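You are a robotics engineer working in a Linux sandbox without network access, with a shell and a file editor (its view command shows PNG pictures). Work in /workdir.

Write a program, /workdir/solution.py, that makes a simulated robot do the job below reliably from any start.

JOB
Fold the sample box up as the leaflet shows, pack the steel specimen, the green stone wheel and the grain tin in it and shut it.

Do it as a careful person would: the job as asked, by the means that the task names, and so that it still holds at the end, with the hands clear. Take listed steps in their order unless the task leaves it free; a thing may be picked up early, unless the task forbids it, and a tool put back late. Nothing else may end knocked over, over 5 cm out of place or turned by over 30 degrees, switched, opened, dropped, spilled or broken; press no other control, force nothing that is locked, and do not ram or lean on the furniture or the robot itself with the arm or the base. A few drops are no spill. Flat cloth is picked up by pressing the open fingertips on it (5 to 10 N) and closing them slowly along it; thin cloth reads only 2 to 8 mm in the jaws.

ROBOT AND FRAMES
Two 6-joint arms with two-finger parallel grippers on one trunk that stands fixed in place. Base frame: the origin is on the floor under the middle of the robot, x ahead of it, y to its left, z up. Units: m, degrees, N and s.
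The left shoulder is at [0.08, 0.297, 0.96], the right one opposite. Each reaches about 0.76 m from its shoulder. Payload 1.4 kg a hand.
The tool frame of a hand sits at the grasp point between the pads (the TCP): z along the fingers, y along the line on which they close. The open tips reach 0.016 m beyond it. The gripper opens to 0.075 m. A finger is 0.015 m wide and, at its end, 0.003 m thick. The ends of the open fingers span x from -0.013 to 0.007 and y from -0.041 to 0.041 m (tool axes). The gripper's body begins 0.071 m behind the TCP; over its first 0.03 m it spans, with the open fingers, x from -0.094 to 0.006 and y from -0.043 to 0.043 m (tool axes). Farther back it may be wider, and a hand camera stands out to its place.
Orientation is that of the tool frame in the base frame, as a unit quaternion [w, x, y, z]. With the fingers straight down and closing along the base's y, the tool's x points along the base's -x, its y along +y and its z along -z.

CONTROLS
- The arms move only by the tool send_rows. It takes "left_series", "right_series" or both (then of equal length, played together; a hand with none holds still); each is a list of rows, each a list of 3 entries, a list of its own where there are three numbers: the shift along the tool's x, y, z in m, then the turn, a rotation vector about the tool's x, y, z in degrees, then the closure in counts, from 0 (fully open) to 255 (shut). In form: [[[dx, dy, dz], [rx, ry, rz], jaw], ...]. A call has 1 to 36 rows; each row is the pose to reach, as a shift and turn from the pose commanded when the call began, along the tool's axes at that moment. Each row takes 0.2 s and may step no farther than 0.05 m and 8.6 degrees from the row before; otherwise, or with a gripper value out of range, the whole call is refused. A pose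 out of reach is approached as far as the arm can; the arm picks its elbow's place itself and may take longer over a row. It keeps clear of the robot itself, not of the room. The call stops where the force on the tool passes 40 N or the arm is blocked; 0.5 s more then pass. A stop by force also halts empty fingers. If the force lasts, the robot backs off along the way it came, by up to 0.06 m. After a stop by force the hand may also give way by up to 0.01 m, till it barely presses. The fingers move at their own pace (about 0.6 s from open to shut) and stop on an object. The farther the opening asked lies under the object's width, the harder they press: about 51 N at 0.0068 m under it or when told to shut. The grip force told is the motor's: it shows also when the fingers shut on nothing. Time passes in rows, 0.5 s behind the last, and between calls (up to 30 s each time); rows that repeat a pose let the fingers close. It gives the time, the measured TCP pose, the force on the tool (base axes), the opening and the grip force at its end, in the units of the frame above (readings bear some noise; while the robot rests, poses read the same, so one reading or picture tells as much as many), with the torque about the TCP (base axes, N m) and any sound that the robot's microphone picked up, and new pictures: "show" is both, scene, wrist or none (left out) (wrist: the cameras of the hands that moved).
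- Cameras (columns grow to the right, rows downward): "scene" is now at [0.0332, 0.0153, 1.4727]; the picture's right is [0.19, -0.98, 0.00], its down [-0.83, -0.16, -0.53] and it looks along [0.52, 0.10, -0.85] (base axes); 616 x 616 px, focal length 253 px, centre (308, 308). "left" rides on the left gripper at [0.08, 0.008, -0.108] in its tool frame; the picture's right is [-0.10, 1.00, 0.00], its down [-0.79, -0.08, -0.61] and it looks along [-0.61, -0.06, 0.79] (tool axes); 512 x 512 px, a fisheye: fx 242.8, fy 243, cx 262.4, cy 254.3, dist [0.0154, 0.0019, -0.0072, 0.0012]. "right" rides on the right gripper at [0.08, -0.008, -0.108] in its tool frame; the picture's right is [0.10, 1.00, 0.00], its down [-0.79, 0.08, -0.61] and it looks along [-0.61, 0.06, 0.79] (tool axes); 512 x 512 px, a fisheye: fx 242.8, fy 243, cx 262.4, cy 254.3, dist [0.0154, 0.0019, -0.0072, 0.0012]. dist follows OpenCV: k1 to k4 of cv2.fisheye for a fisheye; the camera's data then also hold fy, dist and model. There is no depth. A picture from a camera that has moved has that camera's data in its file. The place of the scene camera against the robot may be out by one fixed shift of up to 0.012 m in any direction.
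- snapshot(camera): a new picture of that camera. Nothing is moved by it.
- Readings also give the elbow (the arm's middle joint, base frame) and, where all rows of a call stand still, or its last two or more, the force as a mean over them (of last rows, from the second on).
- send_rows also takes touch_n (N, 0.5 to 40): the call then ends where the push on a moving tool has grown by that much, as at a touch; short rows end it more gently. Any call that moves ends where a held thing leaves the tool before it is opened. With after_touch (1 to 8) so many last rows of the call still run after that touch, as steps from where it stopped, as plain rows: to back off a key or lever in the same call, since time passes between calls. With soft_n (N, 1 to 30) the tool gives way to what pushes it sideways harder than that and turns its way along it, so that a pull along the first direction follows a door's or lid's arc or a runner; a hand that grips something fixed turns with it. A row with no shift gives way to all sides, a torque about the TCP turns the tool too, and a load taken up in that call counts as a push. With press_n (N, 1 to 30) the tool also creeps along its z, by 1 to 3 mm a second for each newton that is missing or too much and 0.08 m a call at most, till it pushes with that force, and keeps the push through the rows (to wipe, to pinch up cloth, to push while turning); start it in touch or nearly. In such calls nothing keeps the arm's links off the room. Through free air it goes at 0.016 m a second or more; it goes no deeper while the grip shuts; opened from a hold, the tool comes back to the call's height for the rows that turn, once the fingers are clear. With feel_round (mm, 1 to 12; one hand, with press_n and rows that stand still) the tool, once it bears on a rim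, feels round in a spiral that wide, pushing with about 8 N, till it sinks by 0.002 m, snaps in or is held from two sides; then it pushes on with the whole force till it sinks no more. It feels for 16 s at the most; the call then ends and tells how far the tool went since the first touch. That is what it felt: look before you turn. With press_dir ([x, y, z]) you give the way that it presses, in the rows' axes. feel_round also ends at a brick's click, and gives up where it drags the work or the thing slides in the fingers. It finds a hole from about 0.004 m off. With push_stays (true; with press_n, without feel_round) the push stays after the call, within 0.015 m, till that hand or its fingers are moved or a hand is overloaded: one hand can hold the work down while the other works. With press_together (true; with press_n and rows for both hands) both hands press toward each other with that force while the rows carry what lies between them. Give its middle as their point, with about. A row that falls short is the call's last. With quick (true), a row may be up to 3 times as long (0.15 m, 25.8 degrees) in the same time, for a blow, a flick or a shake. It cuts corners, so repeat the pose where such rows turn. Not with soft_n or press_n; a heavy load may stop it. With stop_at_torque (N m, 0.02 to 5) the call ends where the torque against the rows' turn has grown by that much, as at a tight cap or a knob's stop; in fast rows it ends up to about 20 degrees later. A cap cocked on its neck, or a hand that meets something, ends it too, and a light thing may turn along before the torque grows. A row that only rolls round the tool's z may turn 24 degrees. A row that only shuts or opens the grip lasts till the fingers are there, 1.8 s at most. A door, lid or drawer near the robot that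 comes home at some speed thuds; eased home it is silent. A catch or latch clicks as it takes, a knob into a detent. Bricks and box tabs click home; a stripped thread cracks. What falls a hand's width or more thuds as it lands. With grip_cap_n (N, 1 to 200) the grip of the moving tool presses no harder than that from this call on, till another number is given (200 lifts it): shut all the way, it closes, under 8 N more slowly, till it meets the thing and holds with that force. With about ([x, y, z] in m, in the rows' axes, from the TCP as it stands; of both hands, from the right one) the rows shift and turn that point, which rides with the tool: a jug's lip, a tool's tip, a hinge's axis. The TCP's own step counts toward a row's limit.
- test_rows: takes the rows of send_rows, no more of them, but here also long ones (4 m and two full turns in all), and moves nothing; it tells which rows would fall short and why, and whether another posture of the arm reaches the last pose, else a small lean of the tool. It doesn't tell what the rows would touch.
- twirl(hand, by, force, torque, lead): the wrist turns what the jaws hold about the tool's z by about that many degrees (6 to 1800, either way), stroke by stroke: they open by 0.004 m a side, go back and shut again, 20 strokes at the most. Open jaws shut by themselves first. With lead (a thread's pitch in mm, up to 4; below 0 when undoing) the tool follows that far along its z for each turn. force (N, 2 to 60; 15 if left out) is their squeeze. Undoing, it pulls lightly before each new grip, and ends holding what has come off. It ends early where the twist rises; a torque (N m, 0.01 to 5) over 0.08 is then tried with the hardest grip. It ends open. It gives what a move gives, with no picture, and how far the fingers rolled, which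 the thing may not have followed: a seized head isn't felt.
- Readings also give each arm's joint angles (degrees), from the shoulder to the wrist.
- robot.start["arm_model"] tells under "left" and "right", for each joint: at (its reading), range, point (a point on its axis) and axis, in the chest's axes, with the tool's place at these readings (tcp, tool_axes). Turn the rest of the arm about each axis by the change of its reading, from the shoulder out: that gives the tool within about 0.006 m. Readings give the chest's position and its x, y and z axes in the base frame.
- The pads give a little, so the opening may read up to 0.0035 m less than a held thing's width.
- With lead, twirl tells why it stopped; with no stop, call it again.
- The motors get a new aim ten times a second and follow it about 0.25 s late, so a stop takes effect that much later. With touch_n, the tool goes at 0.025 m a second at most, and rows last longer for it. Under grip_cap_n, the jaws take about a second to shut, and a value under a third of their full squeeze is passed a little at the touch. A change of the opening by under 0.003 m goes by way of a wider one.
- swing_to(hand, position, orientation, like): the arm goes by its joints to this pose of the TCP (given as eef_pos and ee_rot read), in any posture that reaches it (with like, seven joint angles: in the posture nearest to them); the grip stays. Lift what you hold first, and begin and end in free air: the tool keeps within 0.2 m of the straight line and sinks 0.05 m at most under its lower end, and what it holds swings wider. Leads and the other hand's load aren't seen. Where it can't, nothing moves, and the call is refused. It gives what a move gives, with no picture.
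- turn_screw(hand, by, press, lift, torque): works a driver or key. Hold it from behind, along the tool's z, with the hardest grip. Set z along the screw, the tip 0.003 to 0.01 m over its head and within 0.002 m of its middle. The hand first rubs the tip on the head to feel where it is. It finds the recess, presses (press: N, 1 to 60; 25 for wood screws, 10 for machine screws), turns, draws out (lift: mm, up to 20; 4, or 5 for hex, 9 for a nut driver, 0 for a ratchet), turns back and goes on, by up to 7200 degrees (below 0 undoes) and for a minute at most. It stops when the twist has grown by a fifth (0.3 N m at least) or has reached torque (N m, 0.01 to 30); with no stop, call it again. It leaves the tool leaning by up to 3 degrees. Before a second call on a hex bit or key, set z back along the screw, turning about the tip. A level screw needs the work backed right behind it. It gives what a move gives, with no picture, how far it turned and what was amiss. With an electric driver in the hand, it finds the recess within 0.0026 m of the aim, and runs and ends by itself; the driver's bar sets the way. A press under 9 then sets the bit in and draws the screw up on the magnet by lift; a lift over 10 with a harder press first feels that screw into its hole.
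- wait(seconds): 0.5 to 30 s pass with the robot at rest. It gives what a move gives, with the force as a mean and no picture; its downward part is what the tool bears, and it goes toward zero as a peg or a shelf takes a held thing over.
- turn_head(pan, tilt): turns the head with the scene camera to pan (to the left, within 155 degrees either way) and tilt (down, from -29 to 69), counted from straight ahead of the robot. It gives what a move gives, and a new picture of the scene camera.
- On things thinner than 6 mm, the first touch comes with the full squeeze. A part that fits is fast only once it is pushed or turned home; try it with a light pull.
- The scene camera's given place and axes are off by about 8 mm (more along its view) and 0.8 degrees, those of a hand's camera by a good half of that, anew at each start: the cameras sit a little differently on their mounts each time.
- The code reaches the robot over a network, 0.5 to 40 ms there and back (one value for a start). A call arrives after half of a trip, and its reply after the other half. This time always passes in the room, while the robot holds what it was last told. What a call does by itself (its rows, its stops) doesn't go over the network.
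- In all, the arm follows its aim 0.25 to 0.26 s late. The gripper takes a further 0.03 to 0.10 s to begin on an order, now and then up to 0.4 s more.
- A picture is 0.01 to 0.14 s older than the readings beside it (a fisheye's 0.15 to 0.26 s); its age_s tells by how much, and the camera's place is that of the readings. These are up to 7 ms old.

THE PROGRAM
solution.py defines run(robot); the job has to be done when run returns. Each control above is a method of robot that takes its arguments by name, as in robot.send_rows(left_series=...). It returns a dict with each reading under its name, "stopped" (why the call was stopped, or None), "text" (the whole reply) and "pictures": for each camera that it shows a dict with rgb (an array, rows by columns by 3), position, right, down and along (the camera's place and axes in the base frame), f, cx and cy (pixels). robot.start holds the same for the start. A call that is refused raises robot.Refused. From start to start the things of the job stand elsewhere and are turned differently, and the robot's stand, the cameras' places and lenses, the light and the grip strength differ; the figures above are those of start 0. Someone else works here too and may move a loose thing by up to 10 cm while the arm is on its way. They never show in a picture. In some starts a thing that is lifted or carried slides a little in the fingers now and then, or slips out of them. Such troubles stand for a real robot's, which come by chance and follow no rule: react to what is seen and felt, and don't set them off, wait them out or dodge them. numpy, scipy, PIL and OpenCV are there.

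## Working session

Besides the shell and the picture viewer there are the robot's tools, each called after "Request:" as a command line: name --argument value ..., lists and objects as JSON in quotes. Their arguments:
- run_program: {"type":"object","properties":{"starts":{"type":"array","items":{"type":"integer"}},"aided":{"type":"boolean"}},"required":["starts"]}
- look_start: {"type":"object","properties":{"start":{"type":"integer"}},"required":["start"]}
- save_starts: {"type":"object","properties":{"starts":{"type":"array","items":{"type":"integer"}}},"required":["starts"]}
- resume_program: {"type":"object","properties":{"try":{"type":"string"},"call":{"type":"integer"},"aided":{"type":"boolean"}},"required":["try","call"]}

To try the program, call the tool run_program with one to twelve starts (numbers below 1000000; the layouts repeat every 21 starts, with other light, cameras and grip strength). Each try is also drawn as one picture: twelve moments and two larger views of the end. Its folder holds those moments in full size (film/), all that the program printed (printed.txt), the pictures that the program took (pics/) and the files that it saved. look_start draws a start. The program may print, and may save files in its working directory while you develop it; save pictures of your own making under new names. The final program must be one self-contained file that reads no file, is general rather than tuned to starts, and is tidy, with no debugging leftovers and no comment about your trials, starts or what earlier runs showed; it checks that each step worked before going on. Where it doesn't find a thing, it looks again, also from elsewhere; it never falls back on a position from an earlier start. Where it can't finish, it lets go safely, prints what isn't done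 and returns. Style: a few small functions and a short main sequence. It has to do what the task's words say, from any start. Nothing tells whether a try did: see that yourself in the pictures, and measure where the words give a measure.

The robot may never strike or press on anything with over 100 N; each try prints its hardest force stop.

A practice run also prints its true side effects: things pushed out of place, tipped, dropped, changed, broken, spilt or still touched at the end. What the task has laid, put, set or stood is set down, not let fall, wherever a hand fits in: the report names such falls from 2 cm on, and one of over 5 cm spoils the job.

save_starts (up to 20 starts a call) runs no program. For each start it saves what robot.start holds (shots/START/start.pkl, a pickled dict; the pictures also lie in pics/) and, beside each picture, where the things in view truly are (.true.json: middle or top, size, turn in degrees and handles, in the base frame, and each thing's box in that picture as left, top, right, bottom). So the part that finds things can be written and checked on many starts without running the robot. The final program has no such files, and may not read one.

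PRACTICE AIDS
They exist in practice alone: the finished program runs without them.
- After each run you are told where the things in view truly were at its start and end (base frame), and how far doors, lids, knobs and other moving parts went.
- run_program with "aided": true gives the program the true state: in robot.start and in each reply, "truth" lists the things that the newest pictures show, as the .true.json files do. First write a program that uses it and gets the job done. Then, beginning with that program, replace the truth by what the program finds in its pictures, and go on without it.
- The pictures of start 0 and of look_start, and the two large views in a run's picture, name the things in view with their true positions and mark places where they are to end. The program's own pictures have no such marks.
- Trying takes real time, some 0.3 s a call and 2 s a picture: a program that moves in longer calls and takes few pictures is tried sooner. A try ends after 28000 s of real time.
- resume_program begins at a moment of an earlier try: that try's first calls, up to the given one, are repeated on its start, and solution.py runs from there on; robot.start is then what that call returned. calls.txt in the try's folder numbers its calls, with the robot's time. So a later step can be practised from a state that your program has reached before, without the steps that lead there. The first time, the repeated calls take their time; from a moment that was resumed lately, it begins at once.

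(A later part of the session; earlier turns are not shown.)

```bash
cd /workdir/w; sed -n 1,420p src/d_job.py
```

```text
# ---------------------------------------------------------------- where to work

PARKED = {FRONT: finger(0.30, -0.40, 0.95, camera=180), BACK: finger(0.30, 0.40, 0.95, camera=180)}
ASIDE = {FRONT: finger(0.13, -0.60, 0.97, camera=105), BACK: finger(0.13, 0.60, 0.97, camera=255)}
ENOUGH = 22
WALL = -0.0682                       # middle of the finished front wall
LIFT = 0.07                          # the goods are looked at and carried at this height
SLOTS = {STEEL: (0, 0.038), WHEEL: (-0.033, -0.012), TIN: (0.033, -0.012)}
TRAY = {"front wall": 89.5, "wall top": 84, "inner wall": 96, "far side": 89, "near side": 89,
        "far front ear": 90, "near front ear": 90}
# How the back hand folds each panel: its pinch, the angle at which the jaws shut, and how far it bends the crease
PINCHES = {
    "far side": (pinch(0.022, 0.03, 26, -1), 56, 155),
    "near side": (pinch(-0.022, 0.03, -26, 1), 56, 155),
    "near back ear": (pinch(0.006, 0.035, 85, -1), 10, 152),
    "far back ear": (pinch(-0.006, 0.035, -85, -1), 10, 152),
    "near front ear": (pinch(0.002, 0.033, -96, 1), 10, 143),
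    "far front ear": (pinch(-0.002, 0.033, 90, 1), 30, 143),
    "far wing": (pinch(0.022, 0.018, 30, -1), 56, 155),
    "near wing": (pinch(-0.022, 0.018, -30, 1), 56, 155),
    "flap": (pinch(-0.025, 0.022, 10, -1), 56, 114),
}
EARS = [name for name in PINCHES if name.endswith(" ear")]
KEPT = 0.565                         # a crease springs back to this share of its bend
CORNER = (0.007, -SPAN / 2, TIP)     # of the front hand's trailing finger
# The back hand on the lid: angles of the back wall and the lid, how far out, and its lean
RISE = [(25, 5, 0.07, 68), (45, 6, 0.065, 66), (68, 6, 0.06, 62), (90, 6, 0.06, 56)]
FALL = [(91, 30, 0.1, 48), (90, 50, 0.105, 42), (88, 66, 0.105, 36)]
HOME = (90, 90, 0.115, 30)
STEADY = finger(0, -0.061, 0.053, 58)
OVERLOOK = finger(0, WALL - 0.03, 0.1, 20)
TUCK = [finger(0, y, z, 68) for y, z in ((-0.11, 0.09), (-0.05, 0.08), (-0.06, 0.055))]


def tipped(angle):
    """The tray tipped forward on the foot of its front wall."""
    return shift(y=-0.073) @ spin("x", angle) @ shift(y=0.073)


HUNG = (shift(y=0.29) @ spin("x", -10) @ shift(y=-0.29), shift(z=0.04) @ spin("x", -13),
        {"back wall": 4, "lid": 4, "front wall": 10, "wall top": 5, "inner wall": 17})
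TIPPED = (tipped(14), tipped(14), {"back wall": -5.5, "lid": -3})


class Job(Tracker):
    def __init__(self, rig):
        super().__init__(rig)
        self.room = None
        self.handle = None        # pose of the front hand in the box frame while it holds the box
        self.weight = 0           # newtons with which it then presses down
        self.latched = False      # whether the double front wall is finished
        self.load = None          # the hand that holds one of the goods, and its pose where it took that

    def survey(self):
        """A picture of the whole table, with the arms out of the way."""
        if self.room:
            for hand in OTHER:
                self.fly(hand, PARKED[hand])
        self.rig.travel(ASIDE, rest=1)
        return self.view("scene")

    def over_box(self, hand, T):
        """How many millimetres a hand, and a thing in it, keep from the box."""
        centres, radii = balls(hand, T, SPAN)
        gaps = cKDTree(apply(self.box, rim_points(self.folds))).query(np.concatenate([centres, place(T)[..., None, :]], -2))[0]
        return 1000 * (gaps - np.r_[radii, 0.028]).min(-1)

    def fly(self, hand, goal, jaw=None):
        """Takes a hand to a goal, by a detour if the box or anything else is in the way."""
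        rig = self.rig
        if np.allclose(rig.aim(hand), goal, atol=0.02) and jaw is None:
            return
        back, up = (g.ravel() for g in np.meshgrid((0, 0.04, 0.08), (0, 0.03, 0.06, 0.09, 0.12)))
        way = np.array([rig.aim(hand), *rig.arch(hand, goal, 9)])
        rise = np.minimum(up[:, None], np.maximum(TABLE + 0.22 - way[:, 2, 3], 0))
        ways = shift(-back[:, None] * np.sin(np.linspace(0, np.pi, len(way))), 0, rise) @ way
        ways = within_limits(hand, ways.reshape(-1, 4, 4)).reshape(ways.shape)
        centres, radii = balls(hand, ways, SPAN)
        gaps = np.minimum(1000 * np.minimum(self.room.to_things(centres), to_body(centres)) - 1000 * radii, 30).min(-1)
        free = np.minimum(gaps, self.over_box(hand, ways))
        best = np.argmax(np.minimum(free, 20).sum(-1) - 60 * (up + back))
        log("fly", hand, "up", up[best], "back", back[best], "free", free[best].min().round())
        rig.go(hand, *ways[best], goal, jaw=jaw, step=0.045, turn=8.4, rest=1)

    def size_up(self):
        """Finds the blank, the room and the goods, and learns the errors of the arms and the scene camera."""
        self.rig.turn_head(0, 60)
        for _ in range(2):
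            view = self.survey()
            self.box, found = find_box(view, self.folds, MIDDLE, (0.22, 0.36))
            log("blank", place(self.box), yaw_of(self.box), found)
            if abs(yaw_of(self.box)) < 90:
                break
            self.rig.mirror()
        self.room = Room(view)
        for hand in OTHER:
            self.calibrate(hand)
        view = self.survey()
        seen, _ = find_box(view, self.folds, place(self.box)[:2], (0.05, 0.05), yaw_of(self.box), 8)
        self.scene_error = shift(*(place(self.box) - place(seen))[:2])
        log("scene error", place(self.scene_error))
        view.pose = self.scene_error @ view.pose
        self.room = Room(view)
        for name in SIZES:
            pose, found = find_good(view, name, MIDDLE, (0.3, 0.65))
            self.said_good(name, pose, found)
            if found > 0.3:
                self.room.goods[name] = pose

    def lookouts(self, hand, count):
        """Unlike poses from which a hand's camera sees much of the flat blank."""
        rng, n = np.random.default_rng(0), 2500
        middle = place(self.box, (0, 0.06, 0))
        poses = finger(*rng.uniform((0.25, middle[1] - 0.3, 0.82, 0, 0, 0),
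                                    (0.5, middle[1] + 0.3, 0.9, 50, 360, 360), (n, 6)).T)
        rim = apply(inv(poses @ shift(0.08, 0, -0.108) @ spin("y", -25)), apply(self.box, corners({})))
        good = ((rim[..., 2] > 0.7 * norm(rim, axis=-1)) & (norm(rim, axis=-1) < 0.4)).mean(-1)
        good[slack(hand, poses, self.room, SPAN, PARKED[OTHER[hand]]) < 25] = 0
        poses = poses[np.argsort(-good)[:120]]
        q = joints(hand, poses)[0] * (1, 1, 1, 1, 1, 0.5)
        chosen = [0]
        while len(chosen) < count:
            chosen.append(np.argmax(norm(q[:, None] - q[chosen], axis=-1).min(1)))
        return poses[sorted(chosen, key=lambda i: q[i, 5])]

    def calibrate(self, hand):
        """Learns the errors of an arm's joints from views of the blank."""
        fits = 0
        for pose in self.lookouts(hand, 5):
            self.rig.travel({hand: pose}, {hand: SPAN}, rest=1)
            fits += self.look(hand, moved=True)
        self.rig.travel({hand: PARKED[hand]})
        if fits < 2:
            raise Trouble("the blank could not be measured")

    def station(self, poses, near=None, effort=0):
        """A pose for the box on the table from which the hands can take pairs of poses
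        (front hand, back hand; box frame), and not far from where it is."""
        near = self.box if near is None else near
        x, y, yaw = (g.ravel() for g in np.meshgrid(
            np.arange(0.26, 0.5, 0.015), np.arange(-0.28, 0.22, 0.03), np.arange(-35, 50, 7.0)))
        boxes = on_table(*(np.r_[g, now] for g, now in ((x, near[0, 3]), (y, near[1, 3]), (yaw, yaw_of(near)))))
        rim = apply(boxes, rim_points(self.folds)[::6])
        score = 1000 * np.min([self.room.to_things(rim).min(-1), self.room.left - rim[..., 1].max(-1) + 0.03,
                               2 * self.room.to_brink(apply(boxes, [(0, 0.04, 0), (0, -0.08, 0)])).min(-1) - 0.06], 0)
        for front, back, *rest in poses:
            solid = not rest or rest[0]
            live = score > 0
            A = None if front is None else boxes[live] @ front
            for hand, T, other in ((FRONT, A, None), (BACK, None if back is None else boxes[live] @ back, A)):
                if T is not None:
                    score[live] = np.minimum(score[live], slack(hand, T, self.room, other=other if solid else None,
                                                                solid=solid))
        cost = 40 * norm(place(boxes) - place(near), axis=-1) + 0.1 * abs(yaw_of(boxes) - yaw_of(near))
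        cost[:-1] += effort
        best = np.argmax(np.minimum(score, ENOUGH) - cost)
        log("station", place(boxes[best])[:2], yaw_of(boxes[best]).round(), "slack", score[best].round())
        if score[best] <= 0:
            raise Trouble("no room to work on the box")
        return boxes[best]

    # ------------------------------------------------------------ moving the goods

    def plan_transfer(self, name, pose, goals, costs):
        """The best hand and grip to take one of the goods from a pose to one of several others.
        Returns the hand, its pose at the thing, the grip, and the goal."""
        sources = pose @ spin("z", np.arange(0, 360, 180 if name == STEEL else 15))
        options, opening = [], SIZES[name][1] + 0.012
        for hand in OTHER:
            for lean, heading in itertools.product((-25, -12, 0, 12, 24), (0, 90) if name == STEEL else (0,)):
                grip = finger(0, 0, 0.004 + abs(lean) / 6000, lean, heading + 180, heading)
                opening = SIZES[name][heading == 0] + 0.01

                def scores(poses, opening):
                    tools = poses @ grip
                    tips = apply(tools, [(0, s * (opening / 2 + 0.004), TIP) for s in (-1, 1)])
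                    free = np.min([slack(hand, tools, self.room, opening), slack(hand, shift(z=LIFT) @ tools, self.room),
                                   self.off_box(tools, opening) * 1.5 + 10, self.over_box(hand, shift(z=0.06) @ tools) + 18,
                                   self.over_box(hand, tools) + 30, self.room.to_things(tips).min(-1) * 1000 + 4], 0)
                    return np.minimum(free, ENOUGH) - 0.02 * abs(joints(hand, tools)[0][:, 5])

                taking, leaving = scores(sources, SPAN), scores(goals, opening) - costs
                worth = min(taking.max(), leaving.max() + 5) + 0.3 * leaving.max() - 0.2 * abs(lean + 3) - heading / 30
                options.append((worth, taking.max(), hand, sources[taking.argmax()] @ grip, grip, goals[leaving.argmax()], lean, heading, leaving.max()))
        best = max(options, key=lambda option: option[0])
        log("transfer", name, best[2], "lean", best[6], best[7], "slack", best[1].round(), best[8].round(), "to", place(best[5]))
        return best[2:6]

    def seek(self, name, attempt):
        """Looks for one of the goods, from another place at each attempt."""
        if attempt % 3 == 2:
            hand = list(OTHER)[attempt % 2]
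            self.fly(OTHER[hand], PARKED[OTHER[hand]])
            self.fly(hand, self.box @ finger(0, -0.03, 0.12, 0, 0, 180), SPAN)
            view = self.view(hand)
        else:
            self.rig.turn_head((0, 25, -25)[attempt // 2 % 3], 60)
            view = self.survey()
            self.rig.turn_head(0, 60)
        pose, found = find_good(view, name, MIDDLE, (0.3, 0.65))
        self.said_good(name, pose, found)
        return pose if found > 0.2 else None

    def pick_up(self, name, goals, costs):
        """Looks at one of the goods from above, again if it has moved, and grips it."""
        rig, pose = self.rig, self.room.goods.pop(name, None)
        for attempt in range(8):
            if pose is None:
                pose = self.seek(name, attempt)
            if pose is None:
                continue
            hand, tool, grip, goal = self.plan_transfer(name, pose, goals, costs)
            self.fly(OTHER[hand], PARKED[OTHER[hand]])
            self.fly(hand, shift(z=LIFT) @ tool, SPAN)
            seen, found = find_good(self.view(hand), name, place(pose)[:2], (0.12, 0.12))
            self.said_good(name, seen, found)
            pose, before = (seen if found > 0.45 else None), pose
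            if pose is None or norm(place(pose) - place(before)) > 0.02:
                continue
            if name == STEEL:
                tool = pose @ spin("z", 180 * round(yaw_of(inv(pose) @ tool @ inv(grip)) / 180)) @ grip
            else:
                tool = shift(*(place(pose) - place(before))) @ tool
            rig.go(hand, shift(z=0.035) @ tool, shift(z=-0.002) @ tool, step=0.02, rest=1)
            rig.go(hand, shift(z=-0.002) @ tool, jaw=0, rest=3)
            self.note("grip", hand)
            rig.go(hand, shift(z=LIFT) @ tool, step=0.02)
            self.note("lift", hand)
            if rig.width(hand) > 0.012:
                self.load = hand, tool
                return hand, grip, goal
            pose = before
        raise Trouble(f"the {name} could not be picked up")

    def set_down(self, hand, tool):
        """Lowers what the hand holds till it bears, and lets go. Tells whether it was still held."""
        rig = self.rig
        rig.go(hand, shift(z=LIFT) @ tool, shift(z=0.02) @ tool, step=0.02)
        rig.go(hand, pushing(hand, tool, -2 * Z), step=0.008, rest=1)
        self.note("set", hand)
        width, self.load = rig.width(hand), None
        rig.go(hand, rig.aim(hand), rig.aim(hand), tool, shift(z=LIFT) @ tool, jaw=min(width + 0.012, SPAN), step=0.02)
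        return width > 0.012

    def clear_table(self, goal):
        """Puts aside the goods that lie where the blank will be slid about."""
        poses = [between(self.box, goal, s) for s in (0, 0.5, 1)]
        poses += [on_table(0.37, y, yaw) for y in (-0.08, 0.12) for yaw in (-12, 20)]
        swept = apply(np.array(poses), np.r_[corners({}), [(0, -0.23, 0)]]).reshape(-1, 3)
        sides = ConvexHull(swept[:, :2]).equations

        def clearance(points):
            return (points[..., :2] @ sides[:, :2].T + sides[:, 2]).max(-1)

        for name, pose in list(self.room.goods.items()):
            spots = grid((*MIDDLE, TABLE), (0.24, 0.6, 0), (0.03, 0.03, 1)).reshape(-1, 3)
            spots = spots[(self.room.to_brink(spots) > 0.055) & (self.room.to_things(spots, name) > 0.065)
                          & (clearance(spots) > clearance(place(pose)) + 0.025)]
            log("clearance", name, clearance(place(pose)))
            if clearance(place(pose)) > 0.035 or not len(spots):
                continue
            costs = 25 * norm(spots - place(pose), axis=-1) + 300 * np.maximum(0.07 - clearance(spots), 0)
            spots, costs = spots[np.argsort(costs)[:25]], np.sort(costs)[:25] - costs.min()
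            goals = shift(*spots.T)[:, None] @ spin("z", np.arange(0, 360, 45))
            for _ in range(4):
                hand, grip, spot = self.pick_up(name, goals.reshape(-1, 4, 4), costs.repeat(8))
                self.fly(hand, shift(z=LIFT) @ spot @ grip)
                if self.set_down(hand, spot @ grip):
                    self.room.goods[name] = spot
                    break

    def find_again(self):
        """Looks for the box on the whole table."""
        box, found = find_box(self.survey(), self.folds, MIDDLE, (0.22, 0.4), yaw_of(self.box), 60)
        log("box again", place(box), found)
        self.lies_at(box, 0.01, 3)

    def in_place(self, hand, loose=None):
        """Looks at the box, which may have been moved. Tells whether it is about where it was."""
        before = self.box
        self.loosen(0.003, 1.5)
        return self.look(hand, loose, moved=True) and norm(place(self.box) - place(before)) < 0.017

    def hover(self, hand, pose, loose=None, jaw=None):
        """Takes a hand to a pose over the box, following the box if that has been moved."""
        for attempt in range(5):
            self.fly(hand, self.box @ pose, jaw)
            if self.in_place(hand, loose):
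                return
            if attempt % 2:
                self.find_again()
        raise Trouble("the box is not found")

    def pack(self, name):
        x, y = SLOTS[name]
        slots = shift(x, y, CARD) @ spin("z", np.arange(0, 360, 180 if name == STEEL else 15))
        for _ in range(4):
            hand, grip, slot = self.pick_up(name, self.box @ slots, 0)
            tool = inv(self.box) @ slot @ grip
            self.hover(hand, shift(z=LIFT) @ tool)
            if self.rig.width(hand) > 0.012 and self.set_down(hand, self.box @ tool):
                return
        raise Trouble(f"the {name} is not in the box")

    # ------------------------------------------------------------ holding the box

    def first_station(self, effort=0):
        edge = [shift(0, -0.0375) @ finger(0, -0.171 + 0.075, z, 12) for z in (0, 0.05)]
        edge += [finger(0, y, z, 52) @ shift(y=SPAN / 2) for y, z in ((-0.196, 0.025), (-0.183, 0.002), (-0.15, 0.004))]
        goods, self.room.goods = self.room.goods, {}
        goal = self.station([(T, finger(0, 0.05, CARD, 25, 300, 200)) for T in edge]
                            + [(finger(0, -0.15, -0.01, 64), None, False)], effort=effort)
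        self.room.goods = goods
        return goal

    def drag(self, goal):
        """Both hands press on the flat blank and slide it toward a goal."""
        rig, spots = self.rig, {FRONT: (0, -0.1, CARD), BACK: (0, 0.12, CARD)}
        ends = {hand: [place(box, spot) for box in (self.box, goal)] for hand, spot in spots.items()}
        tools = {FRONT: self.hold_pose(FRONT, ends[FRONT], [np.array([finger(*p, 20, 270) for p in ends[BACK]])[:, None]])}
        tools[BACK] = self.hold_pose(BACK, ends[BACK], [tools[FRONT][:, None]])
        rig.travel({hand: shift(z=0.05) @ tools[hand][0] for hand in OTHER}, dict.fromkeys(OTHER, 0), rest=1)
        if not self.in_place(FRONT):
            return
        paths = {}
        for hand, (start, end) in tools.items():
            way = place(end) - place(start)
            down, along = -6 * Z, 4.3 * way / (norm(way) + 0.002)
            paths[hand] = [start, pushing(hand, start, down), *(pushing(hand, T, down + along) for T in (start, between(start, end, 0.5), end)),
                           pushing(hand, end, down)]
        rig.move(paths, step=0.012, rest=1)
        for hand in OTHER: self.note("drag", hand)
        rig.move({hand: [end, shift(z=0.07) @ end] for hand, (_, end) in tools.items()}, step=0.02, rest=1)
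        self.lies_at(between(self.box, goal, 0.75), 0.02, 5)
        self.look(FRONT, moved=True)
        self.look(BACK, moved=True)

    def set_out(self):
        """Clears the table and brings the blank to where its inner wall can be lifted."""
        self.clear_table(self.first_station())
        for attempt in range(6):
            goal = self.first_station(4 + attempt)
            if norm(place(goal) - place(self.box)) < 0.005 and abs(yaw_of(inv(goal) @ self.box)) < 1:
                return
            self.drag(goal)

    def off_box(self, T, opening=0.0):
        """How many millimetres the wedge of a hand's fingers keeps from the box's raised edges."""
        rim = rim_points(self.folds)
        x, y, z = np.moveaxis(apply(inv(T) @ self.box, rim[rim[:, 2] > 0.012]), -1, 0)
        up = TIP - z
        faces = [x - 0.007, -up, (-x - 0.013 - 0.85 * up) / 1.31, (abs(y) - opening / 2 - 0.003 - 0.32 * up) / 1.05]
        gap = np.max(faces, 0).min(-1, initial=1) - CARD / 2
        return 1000 * gap

    def hold_pose(self, hand, points, busy):
        """Poses in which a hand's shut fingers press on points of the room, clear of the other hand's poses."""
        lean, toward, camera = (g.ravel() for g in np.meshgrid((0, 10, 20, 30, 38), range(0, 360, 30), range(0, 360, 30)))
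        ways = np.array([finger(*point, lean, toward, camera) for point in points])
        score = np.min([slack(hand, shift(z=up) @ ways, self.room, other=T) for T in busy for up in (0, 0.06)]
                       + [self.off_box(ways) + 12, slack(hand, pushing(hand, ways, -14 * Z), None, solid=False) + 3], (0, 1))
        best = np.argmax(np.minimum(score, 35) - 0.1 * lean - 0.02 * abs(joints(hand, ways[0])[0][:, 5]))
        log("hold", lean[best], toward[best], camera[best], "slack", score[best].round())
        return ways[:, best]

    def press(self, hand, T, force, tip=(0, 0, TIP)):
        """Command for a pose and a force that are given in the box frame."""
        return pushing(hand, self.box @ T, self.box[:3, :3] @ force, tip)

    def holding(self, box):
        """Command of the front hand that keeps the box down on the table at a pose."""
        return pushing(FRONT, box @ self.handle, -self.weight * Z)

    def carry(self, goal, back=None, end=None):
        """Slides the box to a goal, its front a little off the table."""
        way = [shift(z=0.01) @ between(self.box, goal, s) @ self.handle for s in np.linspace(0, 1, 4)]
        paths = {FRONT: [*way, self.holding(goal) if end is None else end]}
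        if back is not None:
            paths[BACK] = self.rig.arch(BACK, back, 5)
        self.rig.move(paths, step=0.035, turn=8)
        self.follow()

    def holds(self):
        return self.handle is not None and self.rig.width(FRONT) > 0.001

    def follow(self):
        if not self.holds():
            raise Trouble("the box has slipped out of the fingers")
        self.lies_at(self.rig.pose(FRONT) @ inv(self.handle))

    def keep_hold(self):
        """Takes hold of the box unless the front hand has it: by the inner wall, or by the finished front wall."""
        if self.holds():
            return
        if self.latched:
            self.fly(BACK, PARKED[BACK])
            self.hover(FRONT, finger(0, WALL, 0.09), jaw=SPAN)
            self.rig.go(FRONT, self.box @ finger(0, WALL, 0.065), jaw=0.03, rest=1)
            self.take_wall()
        else:
            self.set_out()
            self.take_handle()

    def look_held(self, loose):
        """Looks at the box that the front hand holds on the table, and learns how it is held."""
        if not self.look(BACK, loose, moved=True):
            raise Trouble("the box does not look as it should")
        self.handle = planar(inv(self.box) @ self.rig.pose(FRONT) @ inv(self.handle)) @ self.handle

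    def blade(self, y, z, lean, push=0.0, lift=0.0, cock=0.0):
        """The front hand's trailing finger at a point; cocked, one corner is both lowest and foremost."""
        T = shift(-0.005, y, z) @ spin("z", -15 * cock) @ spin("y", -8 * cock) @ finger(0, 0, 0, lean)
        return self.press(FRONT, T @ shift(-CORNER[0], -CORNER[1]), (0, push, lift), CORNER)

    def lift_edge(self, angles, push=5.0):
        """Presses a corner of the finger against the inner wall's cut edge and takes that through some angles."""
        rig, blade, edge, tip = self.rig, self.blade, -0.171, CORNER
```

```bash
cd /workdir/w; sed -n 420,830p src/d_job.py
```

```text
        def raised(angle):
            c, s, spring = np.cos(np.radians(angle)), np.sin(np.radians(angle)), min(1.2, angle / 10)
            return blade(edge + 0.091 * (1 - c), floor + 0.091 * s, 12, push * c + spring * s, spring * c - push * s, 1)

        rig.go(FRONT, blade(edge - 0.01, 0.012, 12, cock=1), blade(edge - 0.009, 0, 12, 0, -3, 1), step=0.02)
        floor = place(inv(self.box) @ rig.pose(FRONT), CORNER)[2]
        rig.go(FRONT, blade(edge, floor, 12, 3, -3.5, 1), blade(edge, floor, 12, push + 1.5, -3.5, 1), step=0.008)
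        self.note("push", FRONT, tip)
        rig.go(FRONT, *map(raised, angles), step=0.012)
        self.note("top", FRONT, tip)
        last = min(angles[-1], 14)
        rig.go(FRONT, *map(raised, np.linspace(angles[-1], last, 4)), blade(edge - 0.015, 0.0016 * last, 12, cock=1), step=0.012)
        self.note("off", FRONT, tip)

    def bend_up(self):
        """Creases the front end a little, unless its edge is off the table. A small lift leaves the
        edge just high enough for the finger to catch it for a big one."""
        for _ in range(5):
            if panel("far tab", self.folds)[2, 3] > 0.009:
                return
            self.lift_edge([6])
            self.lift_edge([6, 12, 18, 24, 30, 36])
            self.rig.go(FRONT, self.blade(-0.196, 0.025, 50), rest=1)
            self.loosen(0.003, 1)
            self.look(FRONT, {"front wall": 4, "wall top": 2, "inner wall": 2})
        raise Trouble("the inner wall does not come up")

    def take_handle(self):
        """Gets a finger under the flat inner wall, and pinches it."""
        rig, blade, edge, tip = self.rig, self.blade, -0.171, CORNER
        hold, = self.hold_pose(BACK, [place(self.box, (0, 0.05, CARD))], self.box @ [finger(0, -0.06, 0.04, 15), finger(0, -0.12, 0.03, 55)])
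        rig.travel({BACK: shift(z=0.05) @ hold, FRONT: blade(edge - 0.025, 0.05, 12, cock=1)}, {BACK: 0, FRONT: SPAN})
        rig.go(BACK, hold, pushing(BACK, hold, -14 * Z), step=0.02)
        if not self.in_place(FRONT, {name: 5 for name in ("front wall", "inner wall") if self.folds[name]}):
            raise Trouble("the blank has been moved")
        self.bend_up()
        rig.go(FRONT, blade(edge - 0.012, 0.01, 50), blade(edge - 0.01, 0.002, 50, 0, -1.5), step=0.01)
        floor = place(inv(self.box) @ rig.pose(FRONT), CORNER)[2]
        self.note("down", FRONT, tip)
        rig.go(FRONT, blade(edge - 0.008, floor + 0.001, 50), blade(edge + 0.018, floor + 0.002, 54, 0.5), step=0.007)
        self.note("under", FRONT, tip)
        self.folds.update({"front wall": 1, "wall top": 8, "inner wall": 26})
        self.handle, self.weight = panel("inner wall", self.folds) @ pinch(-0.012, 0.018, -8, 1), 7
        rig.go(FRONT, self.box @ shift(z=-0.002) @ self.handle @ shift(y=SPAN / 2 - 0.003), step=0.012)
        self.note("in", FRONT, tip)
        rig.go(FRONT, self.box @ self.handle, jaw=0, step=0.013, rest=1)
        rig.go(FRONT, pushing(FRONT, self.box @ self.handle, -15 * Z), rest=1)
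        self.note("press", FRONT)
        rig.go(FRONT, self.holding(self.box), rest=1)
        self.check_pinch(FRONT, "inner wall")
        self.handle = planar(inv(self.box) @ rig.pose(FRONT) @ inv(self.handle)) @ self.handle
        rig.go(BACK, hold, shift(z=0.08) @ hold)
        self.note("free", FRONT)

    # ------------------------------------------------------------ folding

    def at(self, name, grip, angle=None):
        """Pose of a hand that grips a panel which is folded to an angle, in the box frame."""
        return panel(name, self.folds if angle is None else {**self.folds, name: angle}) @ grip

    def scoop(self, name, grip, first, deeper=0.0):
        """Open jaws round a panel, turned so that their closing folds it to a first angle."""
        T, tips = self.at(name, grip, first), (0, 0, TIP)
        return shift(*(place(self.at(name, shift(y=-deeper) @ grip), tips) - place(T, tips))) @ T

    def check_pinch(self, hand, name):
        self.note("pinch", hand)
        if self.rig.width(hand) < 0.001:
            raise Trouble(f"the {name} is not in the fingers")

    def crease(self, name):
        """Turns a pinched panel far over, holds it there so that it stays up, and lets it go."""
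        rig, (grip, _, utmost) = self.rig, PINCHES[name]

        def way(start, end, count):
            return [self.box @ self.at(name, grip, angle) for angle in np.linspace(start, end, count + 1)[1:]]

        forces = [1.5] * 5 + [9 if "side" in name else 1.5]
        rig.go(BACK, *(pushing(BACK, T, -force * Z) for T, force in zip(way(self.folds[name], utmost, 6), forces)), turn=8)
        self.note("stop", BACK)
        rig.wait(5)
        doubt = 9 if rig.width(BACK) > 0.001 else 25
        rig.go(BACK, *way(utmost, KEPT * utmost, 4), turn=8)
        rig.go(BACK, rig.aim(BACK), rig.aim(BACK), rig.aim(BACK) @ shift(z=-0.05), jaw=0.025)
        self.note("free", BACK)
        ears = [ear for ear in EARS if SHEET[ear][0] == name]
        self.folds.update({name: KEPT * utmost, **dict.fromkeys(ears, -14)})
        self.follow()
        self.look_held({name: doubt, **dict.fromkeys(ears, 9)})
        if self.folds[name] < KEPT * utmost - 12:
            raise Trouble(f"the {name} does not stay up")

    def pinch_flat(self, name):
        """Lifts the box so that the back hand can pinch a panel that lies flat, and puts it down with the panel
        raised. While the front hand is lifted by one transform, the box hangs at another, its creases sagging."""
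        rig, (grip, first, _) = self.rig, PINCHES[name]
        lift, hang, sag = TIPPED if self.latched else HUNG
        end_poses = [(self.handle, self.at(name, grip, a), a <= 140) for a in (90, 120, 140, 152)]
        end_poses += [(None, self.at(name, grip, 85) @ shift(z=-0.05))]
        flat, self.folds = self.folds, {**self.folds, **sag}
        try:
            scoop = hang @ self.scoop(name, grip, first, 0.013)
            far_off = scoop @ shift(z=-0.05)
            begin = self.station([(lift @ self.handle, T) for T in (far_off, scoop, hang @ self.at(name, grip, first))])
            end = self.station(end_poses, begin)
            rig.travel({BACK: shift(z=0.06) @ begin @ far_off}, {BACK: 0.07})
            self.carry(begin, begin @ far_off, begin @ lift @ self.handle)
            self.box = begin @ hang
            self.loosen(0.005, 2, 0.006, 2)
            self.look(BACK, dict.fromkeys(sag, 3))
            scoop = self.box @ self.scoop(name, grip, first, 0.013)
            rig.go(BACK, scoop @ shift(z=-0.04), scoop, step=0.02)
            self.note("gape", BACK)
            rig.go(BACK, self.box @ self.at(name, grip, first), jaw=0, step=0.007, rest=1)
            self.check_pinch(BACK, name)
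        finally:
            self.folds = flat
        hung, goal = self.box, end @ planar(inv(begin @ hang) @ self.box)
        shares = (0.33, 0.67, 1)
        rig.move({FRONT: [*(between(begin @ lift, end, s) @ self.handle for s in shares[:-1]), self.holding(end)],
                  BACK: [between(hung, goal, s) @ self.at(name, grip, first + (75 - first) * s) for s in shares]})
        self.lies_at(goal)
        self.note("down", BACK)
        self.folds[name] = 75

    def flatten_front(self):
        """Holds the inner wall lower and harder, so that the wall's top lies flat under the ears."""
        hinge = FLAT["inner wall"]
        self.handle, self.weight = hinge @ spin("x", -10) @ inv(hinge) @ self.handle, 14
        self.folds.update({"front wall": 0.1, "wall top": 2, "inner wall": 23})
        self.rig.go(FRONT, self.holding(self.box), rest=1)
        self.note("flat", FRONT)

    def pinch_standing(self, name):
        """Pinches a panel that stands off the table, and starts it on its way."""
        rig, (grip, first, utmost) = self.rig, PINCHES[name]
        first = max(first, self.folds[name])
        above = self.scoop(name, grip, first) @ shift(z=-0.04)
        goal = self.station([(self.handle, self.at(name, grip, a), a <= 140 or name in EARS) for a in (first, 50, 100, utmost)]
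                            + [(self.handle, T) for T in (above, self.at(name, grip, 85) @ shift(z=-0.04))])
        rig.go(BACK, shift(z=0.02) @ rig.aim(BACK))
        self.carry(goal, shift(z=0.015) @ goal @ above)
        rig.go(BACK, goal @ above, jaw=0.045)
        self.look_held({name: 6, SHEET[name][0]: 3})
        rig.go(BACK, self.box @ self.scoop(name, grip, first), step=0.02)
        self.note("gape", BACK)
        rig.go(BACK, self.box @ self.at(name, grip, first), jaw=0, step=0.008, rest=2)
        self.check_pinch(BACK, name)
        self.folds[name] = max(first, 40)
        rig.go(BACK, *(shift(z=0.008) @ self.box @ self.at(name, grip, a) for a in (first, self.folds[name])), turn=5)

    def fold(self, name):
        self.keep_hold()
        if "front ear" in name and self.weight < 14:
            self.flatten_front()
        if name in EARS or self.folds[name] > 35:
            self.pinch_standing(name)
        else:
            self.pinch_flat(name)
        self.crease(name)

    def wall(self, angles):
        """Frame of the inner wall for angles of the three front creases."""
        return panel("inner wall", dict(zip(("front wall", "wall top", "inner wall"), angles)))

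    def raise_front(self):
        """While the back hand presses on the base, the front hand stands the front wall up."""
        rig = self.rig
        self.keep_hold()
        grip = inv(self.wall((0, 2, self.folds["inner wall"] if self.weight < 14 else 23))) @ self.handle
        up = [(0, 2, 21), (20, 3, 17), (38, 4, 15), (56, 4, 15)]
        busy = [self.wall(a) @ grip for a in up[3:]] + [finger(0, y, z) for y, z in ((-0.06, 0.03),)] + [finger(0, y, z, 54) for y, z in ((-0.115, 0.065), (-0.05, 0.06))]
        hold = finger(0, 0.025, CARD, 30, -40, 210)
        goal = self.station([(T, hold) for T in busy] + [(self.handle, inv(self.box) @ self.press(BACK, hold, -14 * Z), False)]
                            + [(finger(0, WALL, z), None) for z in (0.005, 0.07)])
        rig.go(BACK, shift(z=0.02) @ rig.aim(BACK))
        before, self.box = self.box, goal
        hold, = self.hold_pose(BACK, [place(goal, (0, 0.025, CARD))], goal @ busy)
        self.box = before
        self.carry(goal, shift(z=0.07) @ hold)
        self.look_held({})
        hold = self.box @ inv(goal) @ hold
        rig.go(BACK, shift(z=0.06) @ hold, jaw=0)
        rig.go(BACK, hold, pushing(BACK, hold, -14 * Z), step=0.02)
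        self.hold = hold
        self.note("hold", BACK)
        def lifted(angles, force):
            return self.press(FRONT, self.wall(angles) @ grip, force * panel("front wall", {"front wall": angles[0]})[:3, 2])
        for a, f in zip(up, (0, 2.2, 2.8, 3.4)):
            rig.go(FRONT, lifted(a, f), turn=8)
            self.note("up", FRONT)
        rig.wait(3)
        rig.go(FRONT, lifted((44, 2, 14), 1.5), lifted((31, 1, 14), 0))
        self.note("back", FRONT)
        rig.go(FRONT, rig.aim(FRONT), rig.aim(FRONT), rig.aim(FRONT) @ shift(z=-0.045), jaw=0.025)
        self.note("free", FRONT)
        self.handle = None
        self.folds.update({"front wall": 30, "wall top": 1, "inner wall": 14})

    def rolling(self, angles, reach, lean, opening):
        """The hand with its upper fingertip so far out on the inner wall."""
        return finger(*place(self.wall(angles), (0, reach, -CARD / 2)), lean) @ shift(y=-opening / 2)

    def roll(self, *steps):
        for angles, reach, lean, opening, push, down in steps:
            opening /= 1000
            T = self.rolling(angles, reach / 1000, lean, opening)
            self.rig.go(FRONT, self.press(FRONT, T, (0, push, -down), (0, opening / 2, TIP)), jaw=opening, step=0.012, turn=5, rest=1)
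            self.note("roll", FRONT, (0, opening / 2, TIP))

    def roll_over(self):
        rig = self.rig
        rig.go(FRONT, self.box @ shift(z=0.02) @ self.rolling((32, 1, 14), 0.035, 76, 0.025) @ shift(z=-0.05), rest=1)
        self.loosen(0.002, 1)
        self.look(FRONT, {"front wall": 5, "wall top": 2, "inner wall": 6})
        F, I = self.folds["front wall"], self.folds["inner wall"]
        rig.go(FRONT, self.box @ self.rolling((F, 1, I), 0.011, 76, 0.02) @ shift(z=-0.04), jaw=0.02)
        self.roll(((F, 1, I), 11, 76, 20, 0, 0), ((52, 4, I + 2), 11, 76, 30, 2.3, -0.7), ((72, 4, I + 3), 11, 76, 40, 3.3, 0.2),
                  ((90, 6, I + 4), 11, 72, 46, 4.4, 1.5), ((90, 22, I + 9), 11, 64, 46, 7, 7), ((90, 45, I + 10), 11, 54, 43, 4, 11),
                  ((90, 68, I + 10), 11, 45, 42, 1, 13), ((90, 92, I + 10), 12, 36, 42, 0, 13))
        rig.wait(1.5)
        self.note("wait", FRONT, (0, 0.021, TIP))
        if place(rig.pose(FRONT), (0, 0.021, TIP))[2] > TABLE + 0.053:
            raise Trouble("the top of the front wall does not fold")
        self.roll(((90, 95, 37), 26, 24, 35, 0, 9), ((90, 95, 50), 35, 10, 31, 0, 10), ((90, 95, 60), 44, 0, 30, 0, 10))

    def on_wall(self, z, opening, down=0):
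        return self.press(FRONT, finger(0, WALL + max(opening - 0.008, 0) / 2, z), -down * Z)

    def take_wall(self):
        """Pinches the double front wall, which is the box's handle from now on."""
        rig = self.rig
        self.handle, self.weight = finger(0, WALL, 0.022), 6
        rig.go(FRONT, self.box @ self.handle, rest=1)
        rig.go(FRONT, self.box @ self.handle, jaw=0, rest=3)
        self.note("wall", FRONT)
        if not 0.006 < rig.width(FRONT) < 0.011:
            raise Trouble("the front wall is not in the fingers")
        self.handle = shift(z=place(inv(self.box) @ rig.pose(FRONT), (0, 0, TIP))[2] - 0.022) @ self.handle
        self.follow()

    def seat(self):
        """Squeezes the inner wall home at its foot; then fingers that slide down it draw its tabs into their slots."""
        rig = self.rig
        rig.go(FRONT, self.on_wall(0.006, 0.03, 8), self.on_wall(0.006, 0.03, 2), rest=1)
        self.note("deep", FRONT)
        for opening in (0.02, 0.015):
            rig.go(FRONT, self.on_wall(0.007, opening), jaw=opening, rest=2)
            self.note("shut", FRONT)
        for opening in (0.0105, 0.0095, 0.0085, 0.0095):
            rig.go(FRONT, rig.aim(FRONT), self.on_wall(0.022, 0.015), jaw=0.015, step=0.01)
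            self.note("up", FRONT)
            rig.go(FRONT, self.on_wall(0.022, opening), jaw=opening, rest=2)
            self.note("snug", FRONT)
            rig.go(FRONT, self.on_wall(0.016, opening, 6), self.on_wall(0.01, opening, 14), step=0.012, rest=2)
            self.note("slide", FRONT)
            rig.go(FRONT, self.on_wall(0.01, opening))
            if rig.clicks >= 2:
                break
        else:
            raise Trouble("the tabs do not click home")
        self.folds.update(TRAY)
        self.latched = True
        rig.go(FRONT, rig.aim(FRONT), self.on_wall(0.022, 0), jaw=0.025)
        self.take_wall()
        rig.go(BACK, self.hold, shift(z=0.1) @ self.hold)

    def on_lid(self, back, lid, reach, lean):
        """The back hand's fingertips on the outside of the lid."""
        return finger(*place(panel("lid", {"back wall": back, "lid": lid}), (0, reach, -0.004)), lean, 270)

    def push_lid(self, back, lid, reach, lean, force):
        normal = panel("lid", {"back wall": back, "lid": lid})[:3, 2]
        return self.press(BACK, self.on_lid(back, lid, reach, lean), normal * force)

    def shutting_poses(self):
        return ([(STEADY, self.on_lid(*p)) for p in RISE[1:] + FALL[:2]] + [(T, self.on_lid(*FALL[-1])) for T in TUCK]
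                + [(None, self.on_lid(*HOME))])

    def leave_wall(self):
        self.rig.go(FRONT, self.box @ self.handle, jaw=0.03, rest=2)
        self.rig.go(FRONT, self.box @ shift(z=0.07) @ self.handle, jaw=SPAN, rest=1)
        self.handle = None

    def raise_back(self):
        """Creases the back wall upright, and leaves the tray at a place where it can be packed and shut."""
        rig, under = self.rig, finger(0, 0.2, 0.02, 68, 270)
        self.keep_hold()
        inside = [finger(x, y, z, 12, 0) for x, y in SLOTS.values() for z in (0.005, 0.005 + LIFT)]
        goal = self.station([(tipped(16) @ self.handle, shift(y=y) @ under) for y in (0, 0.07)]
                            + [(self.handle, self.on_lid(*p)) for p in RISE] + self.shutting_poses()
                            + [(T, None) for T in inside] + [(None, T) for T in inside])
        self.carry(goal, goal @ shift(0, 0.08, 0.07) @ under, goal @ tipped(16) @ self.handle)
        rig.go(BACK, self.box @ shift(y=0.08) @ under, self.box @ under, jaw=0)
        self.note("under", BACK)
        rig.move({FRONT: [self.holding(self.box)], BACK: [self.push_lid(*RISE[0], 1.5)]}, step=0.012, turn=4)
        self.note("down", BACK)
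        rig.go(BACK, *(self.push_lid(*p, 1.5) for p in RISE[1:]), rest=1)
        self.note("rise", BACK)
        rig.wait(3)
        rig.go(BACK, *(self.push_lid(*p, 0) for p in RISE[:0:-1]), self.box @ shift(y=0.1) @ self.on_lid(*RISE[1]))
        self.note("left", BACK)
        self.follow()
        self.folds.update({"back wall": 36, "lid": 1})
        self.leave_wall()
        self.fly(BACK, PARKED[BACK])
        self.look(FRONT, {"back wall": 10, "lid": 4})
        if self.folds["back wall"] < 24:
            raise Trouble("the back wall does not stay up")

    def on_flap(self, folds, force):
        """Command for the front hand's fingertips to push the flap toward the lid's hinge."""
        T = finger(*place(panel("flap", {**self.folds, **folds}), (0, 0.026, -0.003)), 68)
        return self.press(FRONT, T, force * np.array([0, 0.98, -0.2]))

    def shut(self):
        rig = self.rig
        self.fly(BACK, PARKED[BACK])
        self.hover(FRONT, OVERLOOK, {"back wall": 8, "lid": 8}, SPAN)
        goal = self.station(self.shutting_poses(), effort=16)
        if not np.allclose(goal, self.box, atol=0.012):
            self.keep_hold()
            self.carry(goal)
            self.leave_wall()
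            self.hover(FRONT, OVERLOOK)
        behind = self.box @ shift(y=0.1) @ self.on_lid(*RISE[1])
        rig.travel({FRONT: self.box @ shift(z=0.03) @ STEADY}, {FRONT: 0})
        self.fly(BACK, behind, 0)
        rig.move({FRONT: [self.box @ STEADY, self.press(FRONT, STEADY, -8 * Z)], BACK: [behind, behind]})
        self.note("steady", FRONT)
        rig.go(BACK, *(self.push_lid(*p, 1.5) for p in RISE[1:]), rest=1)
        self.note("rise", BACK)
        for p in FALL[:2]:
            rig.go(BACK, self.push_lid(*p, 1.7), rest=1)
            self.note("fall", BACK)
        rig.go(FRONT, self.box @ shift(z=0.005) @ STEADY, self.box @ shift(y=-0.03, z=0.01) @ STEADY, self.box @ TUCK[0], step=0.02)
        rig.go(BACK, self.push_lid(*FALL[2], 1.5), rest=1)
        self.note("fall", BACK)
        self.folds.update({"back wall": 88, "lid": 66, "far back ear": 90, "near back ear": 90})
        self.look(FRONT, {"back wall": 3, "lid": 6, "flap": 4})
        rest = self.folds["flap"]
        rig.go(FRONT, shift(z=0.003) @ self.on_flap({"flap": rest - 15}, 0), *(self.on_flap({"flap": a}, f) for a, f in ((rest, 0), (85, 2), (105, 4.3))), step=0.012, rest=1)
        self.note("tuck", FRONT)
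        rig.move({FRONT: [self.on_flap({"back wall": 88, "lid": 78, "flap": 103}, 4.3)], BACK: [self.push_lid(88, 80, 0.105, 34, 2.5)]}, step=0.008, rest=1)
        self.note("in", FRONT)
        rig.go(FRONT, self.box @ shift(y=-0.04, z=0.005) @ TUCK[2])
        self.note("off", FRONT)
        rig.go(BACK, self.push_lid(*HOME, 8), step=0.012, rest=2)
        self.note("home", BACK)
        rig.wait(4)
        rig.go(BACK, self.push_lid(*HOME, 0.1), self.box @ shift(z=0.09) @ self.on_lid(*HOME), step=0.012)
        self.note("left", BACK)
        self.check_shut()

    def check_shut(self):
        """Looks whether the lid has stayed down."""
        self.fly(BACK, PARKED[BACK])
        self.rig.go(FRONT, self.box @ shift(y=-0.02) @ OVERLOOK, jaw=SPAN)
        self.rig.wait(4)
        self.folds.update({"back wall": 88, "lid": 92, "flap": 86, "far wing": 89, "near wing": 89})
        self.loosen(0.004, 2)
        if self.look(FRONT, {"back wall": 3, "lid": 6}, moved=True) and self.folds["back wall"] + self.folds["lid"] > 172:
            return
        self.folds.update({"back wall": 52, "lid": 50, "flap": 62})
        raise Trouble("the lid does not stay down")

    # ------------------------------------------------------------ when a step goes wrong

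    def release(self, hand):
        """Takes the strain off a hand that is low down, opens it a little and draws it back and up."""
        rig, here = self.rig, self.rig.pose(hand)
        if here[2, 3] < TABLE + 0.13:
            back = here @ shift(z=-0.05)
            rig.go(hand, here, jaw=min(rig.width(hand) + 0.025, SPAN) if rig.width(hand) > 0.001 else None, rest=1)
            rig.go(hand, back, shift(z=max(TABLE + 0.13 - back[2, 3], 0)) @ back)

    def put_down(self):
        """Puts down what the hands have lifted, and takes the back hand off the box."""
        if self.load and self.rig.width(self.load[0]) > 0.012:
            hand, tool = self.load
            self.fly(hand, shift(z=LIFT) @ tool)
            self.set_down(hand, tool)
        self.release(BACK)
        if self.holds():
            self.follow()
            self.rig.go(FRONT, self.holding(self.box))

    def let_go(self):
        self.put_down()
        self.release(FRONT)
        self.handle = None
        for hand in OTHER if self.room else ():
            self.fly(hand, PARKED[hand])

    def persist(self, step, *args):
        """Does a step, and tries it again from a fresh look if it goes wrong."""
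        for attempt in range(3):
            try:
                return step(*args)
            except Trouble as trouble:
                log("RETRY", trouble)
                self.put_down()
                if self.room and (attempt or not self.holds()):
                    self.let_go()
                    self.find_again()
        step(*args)
```

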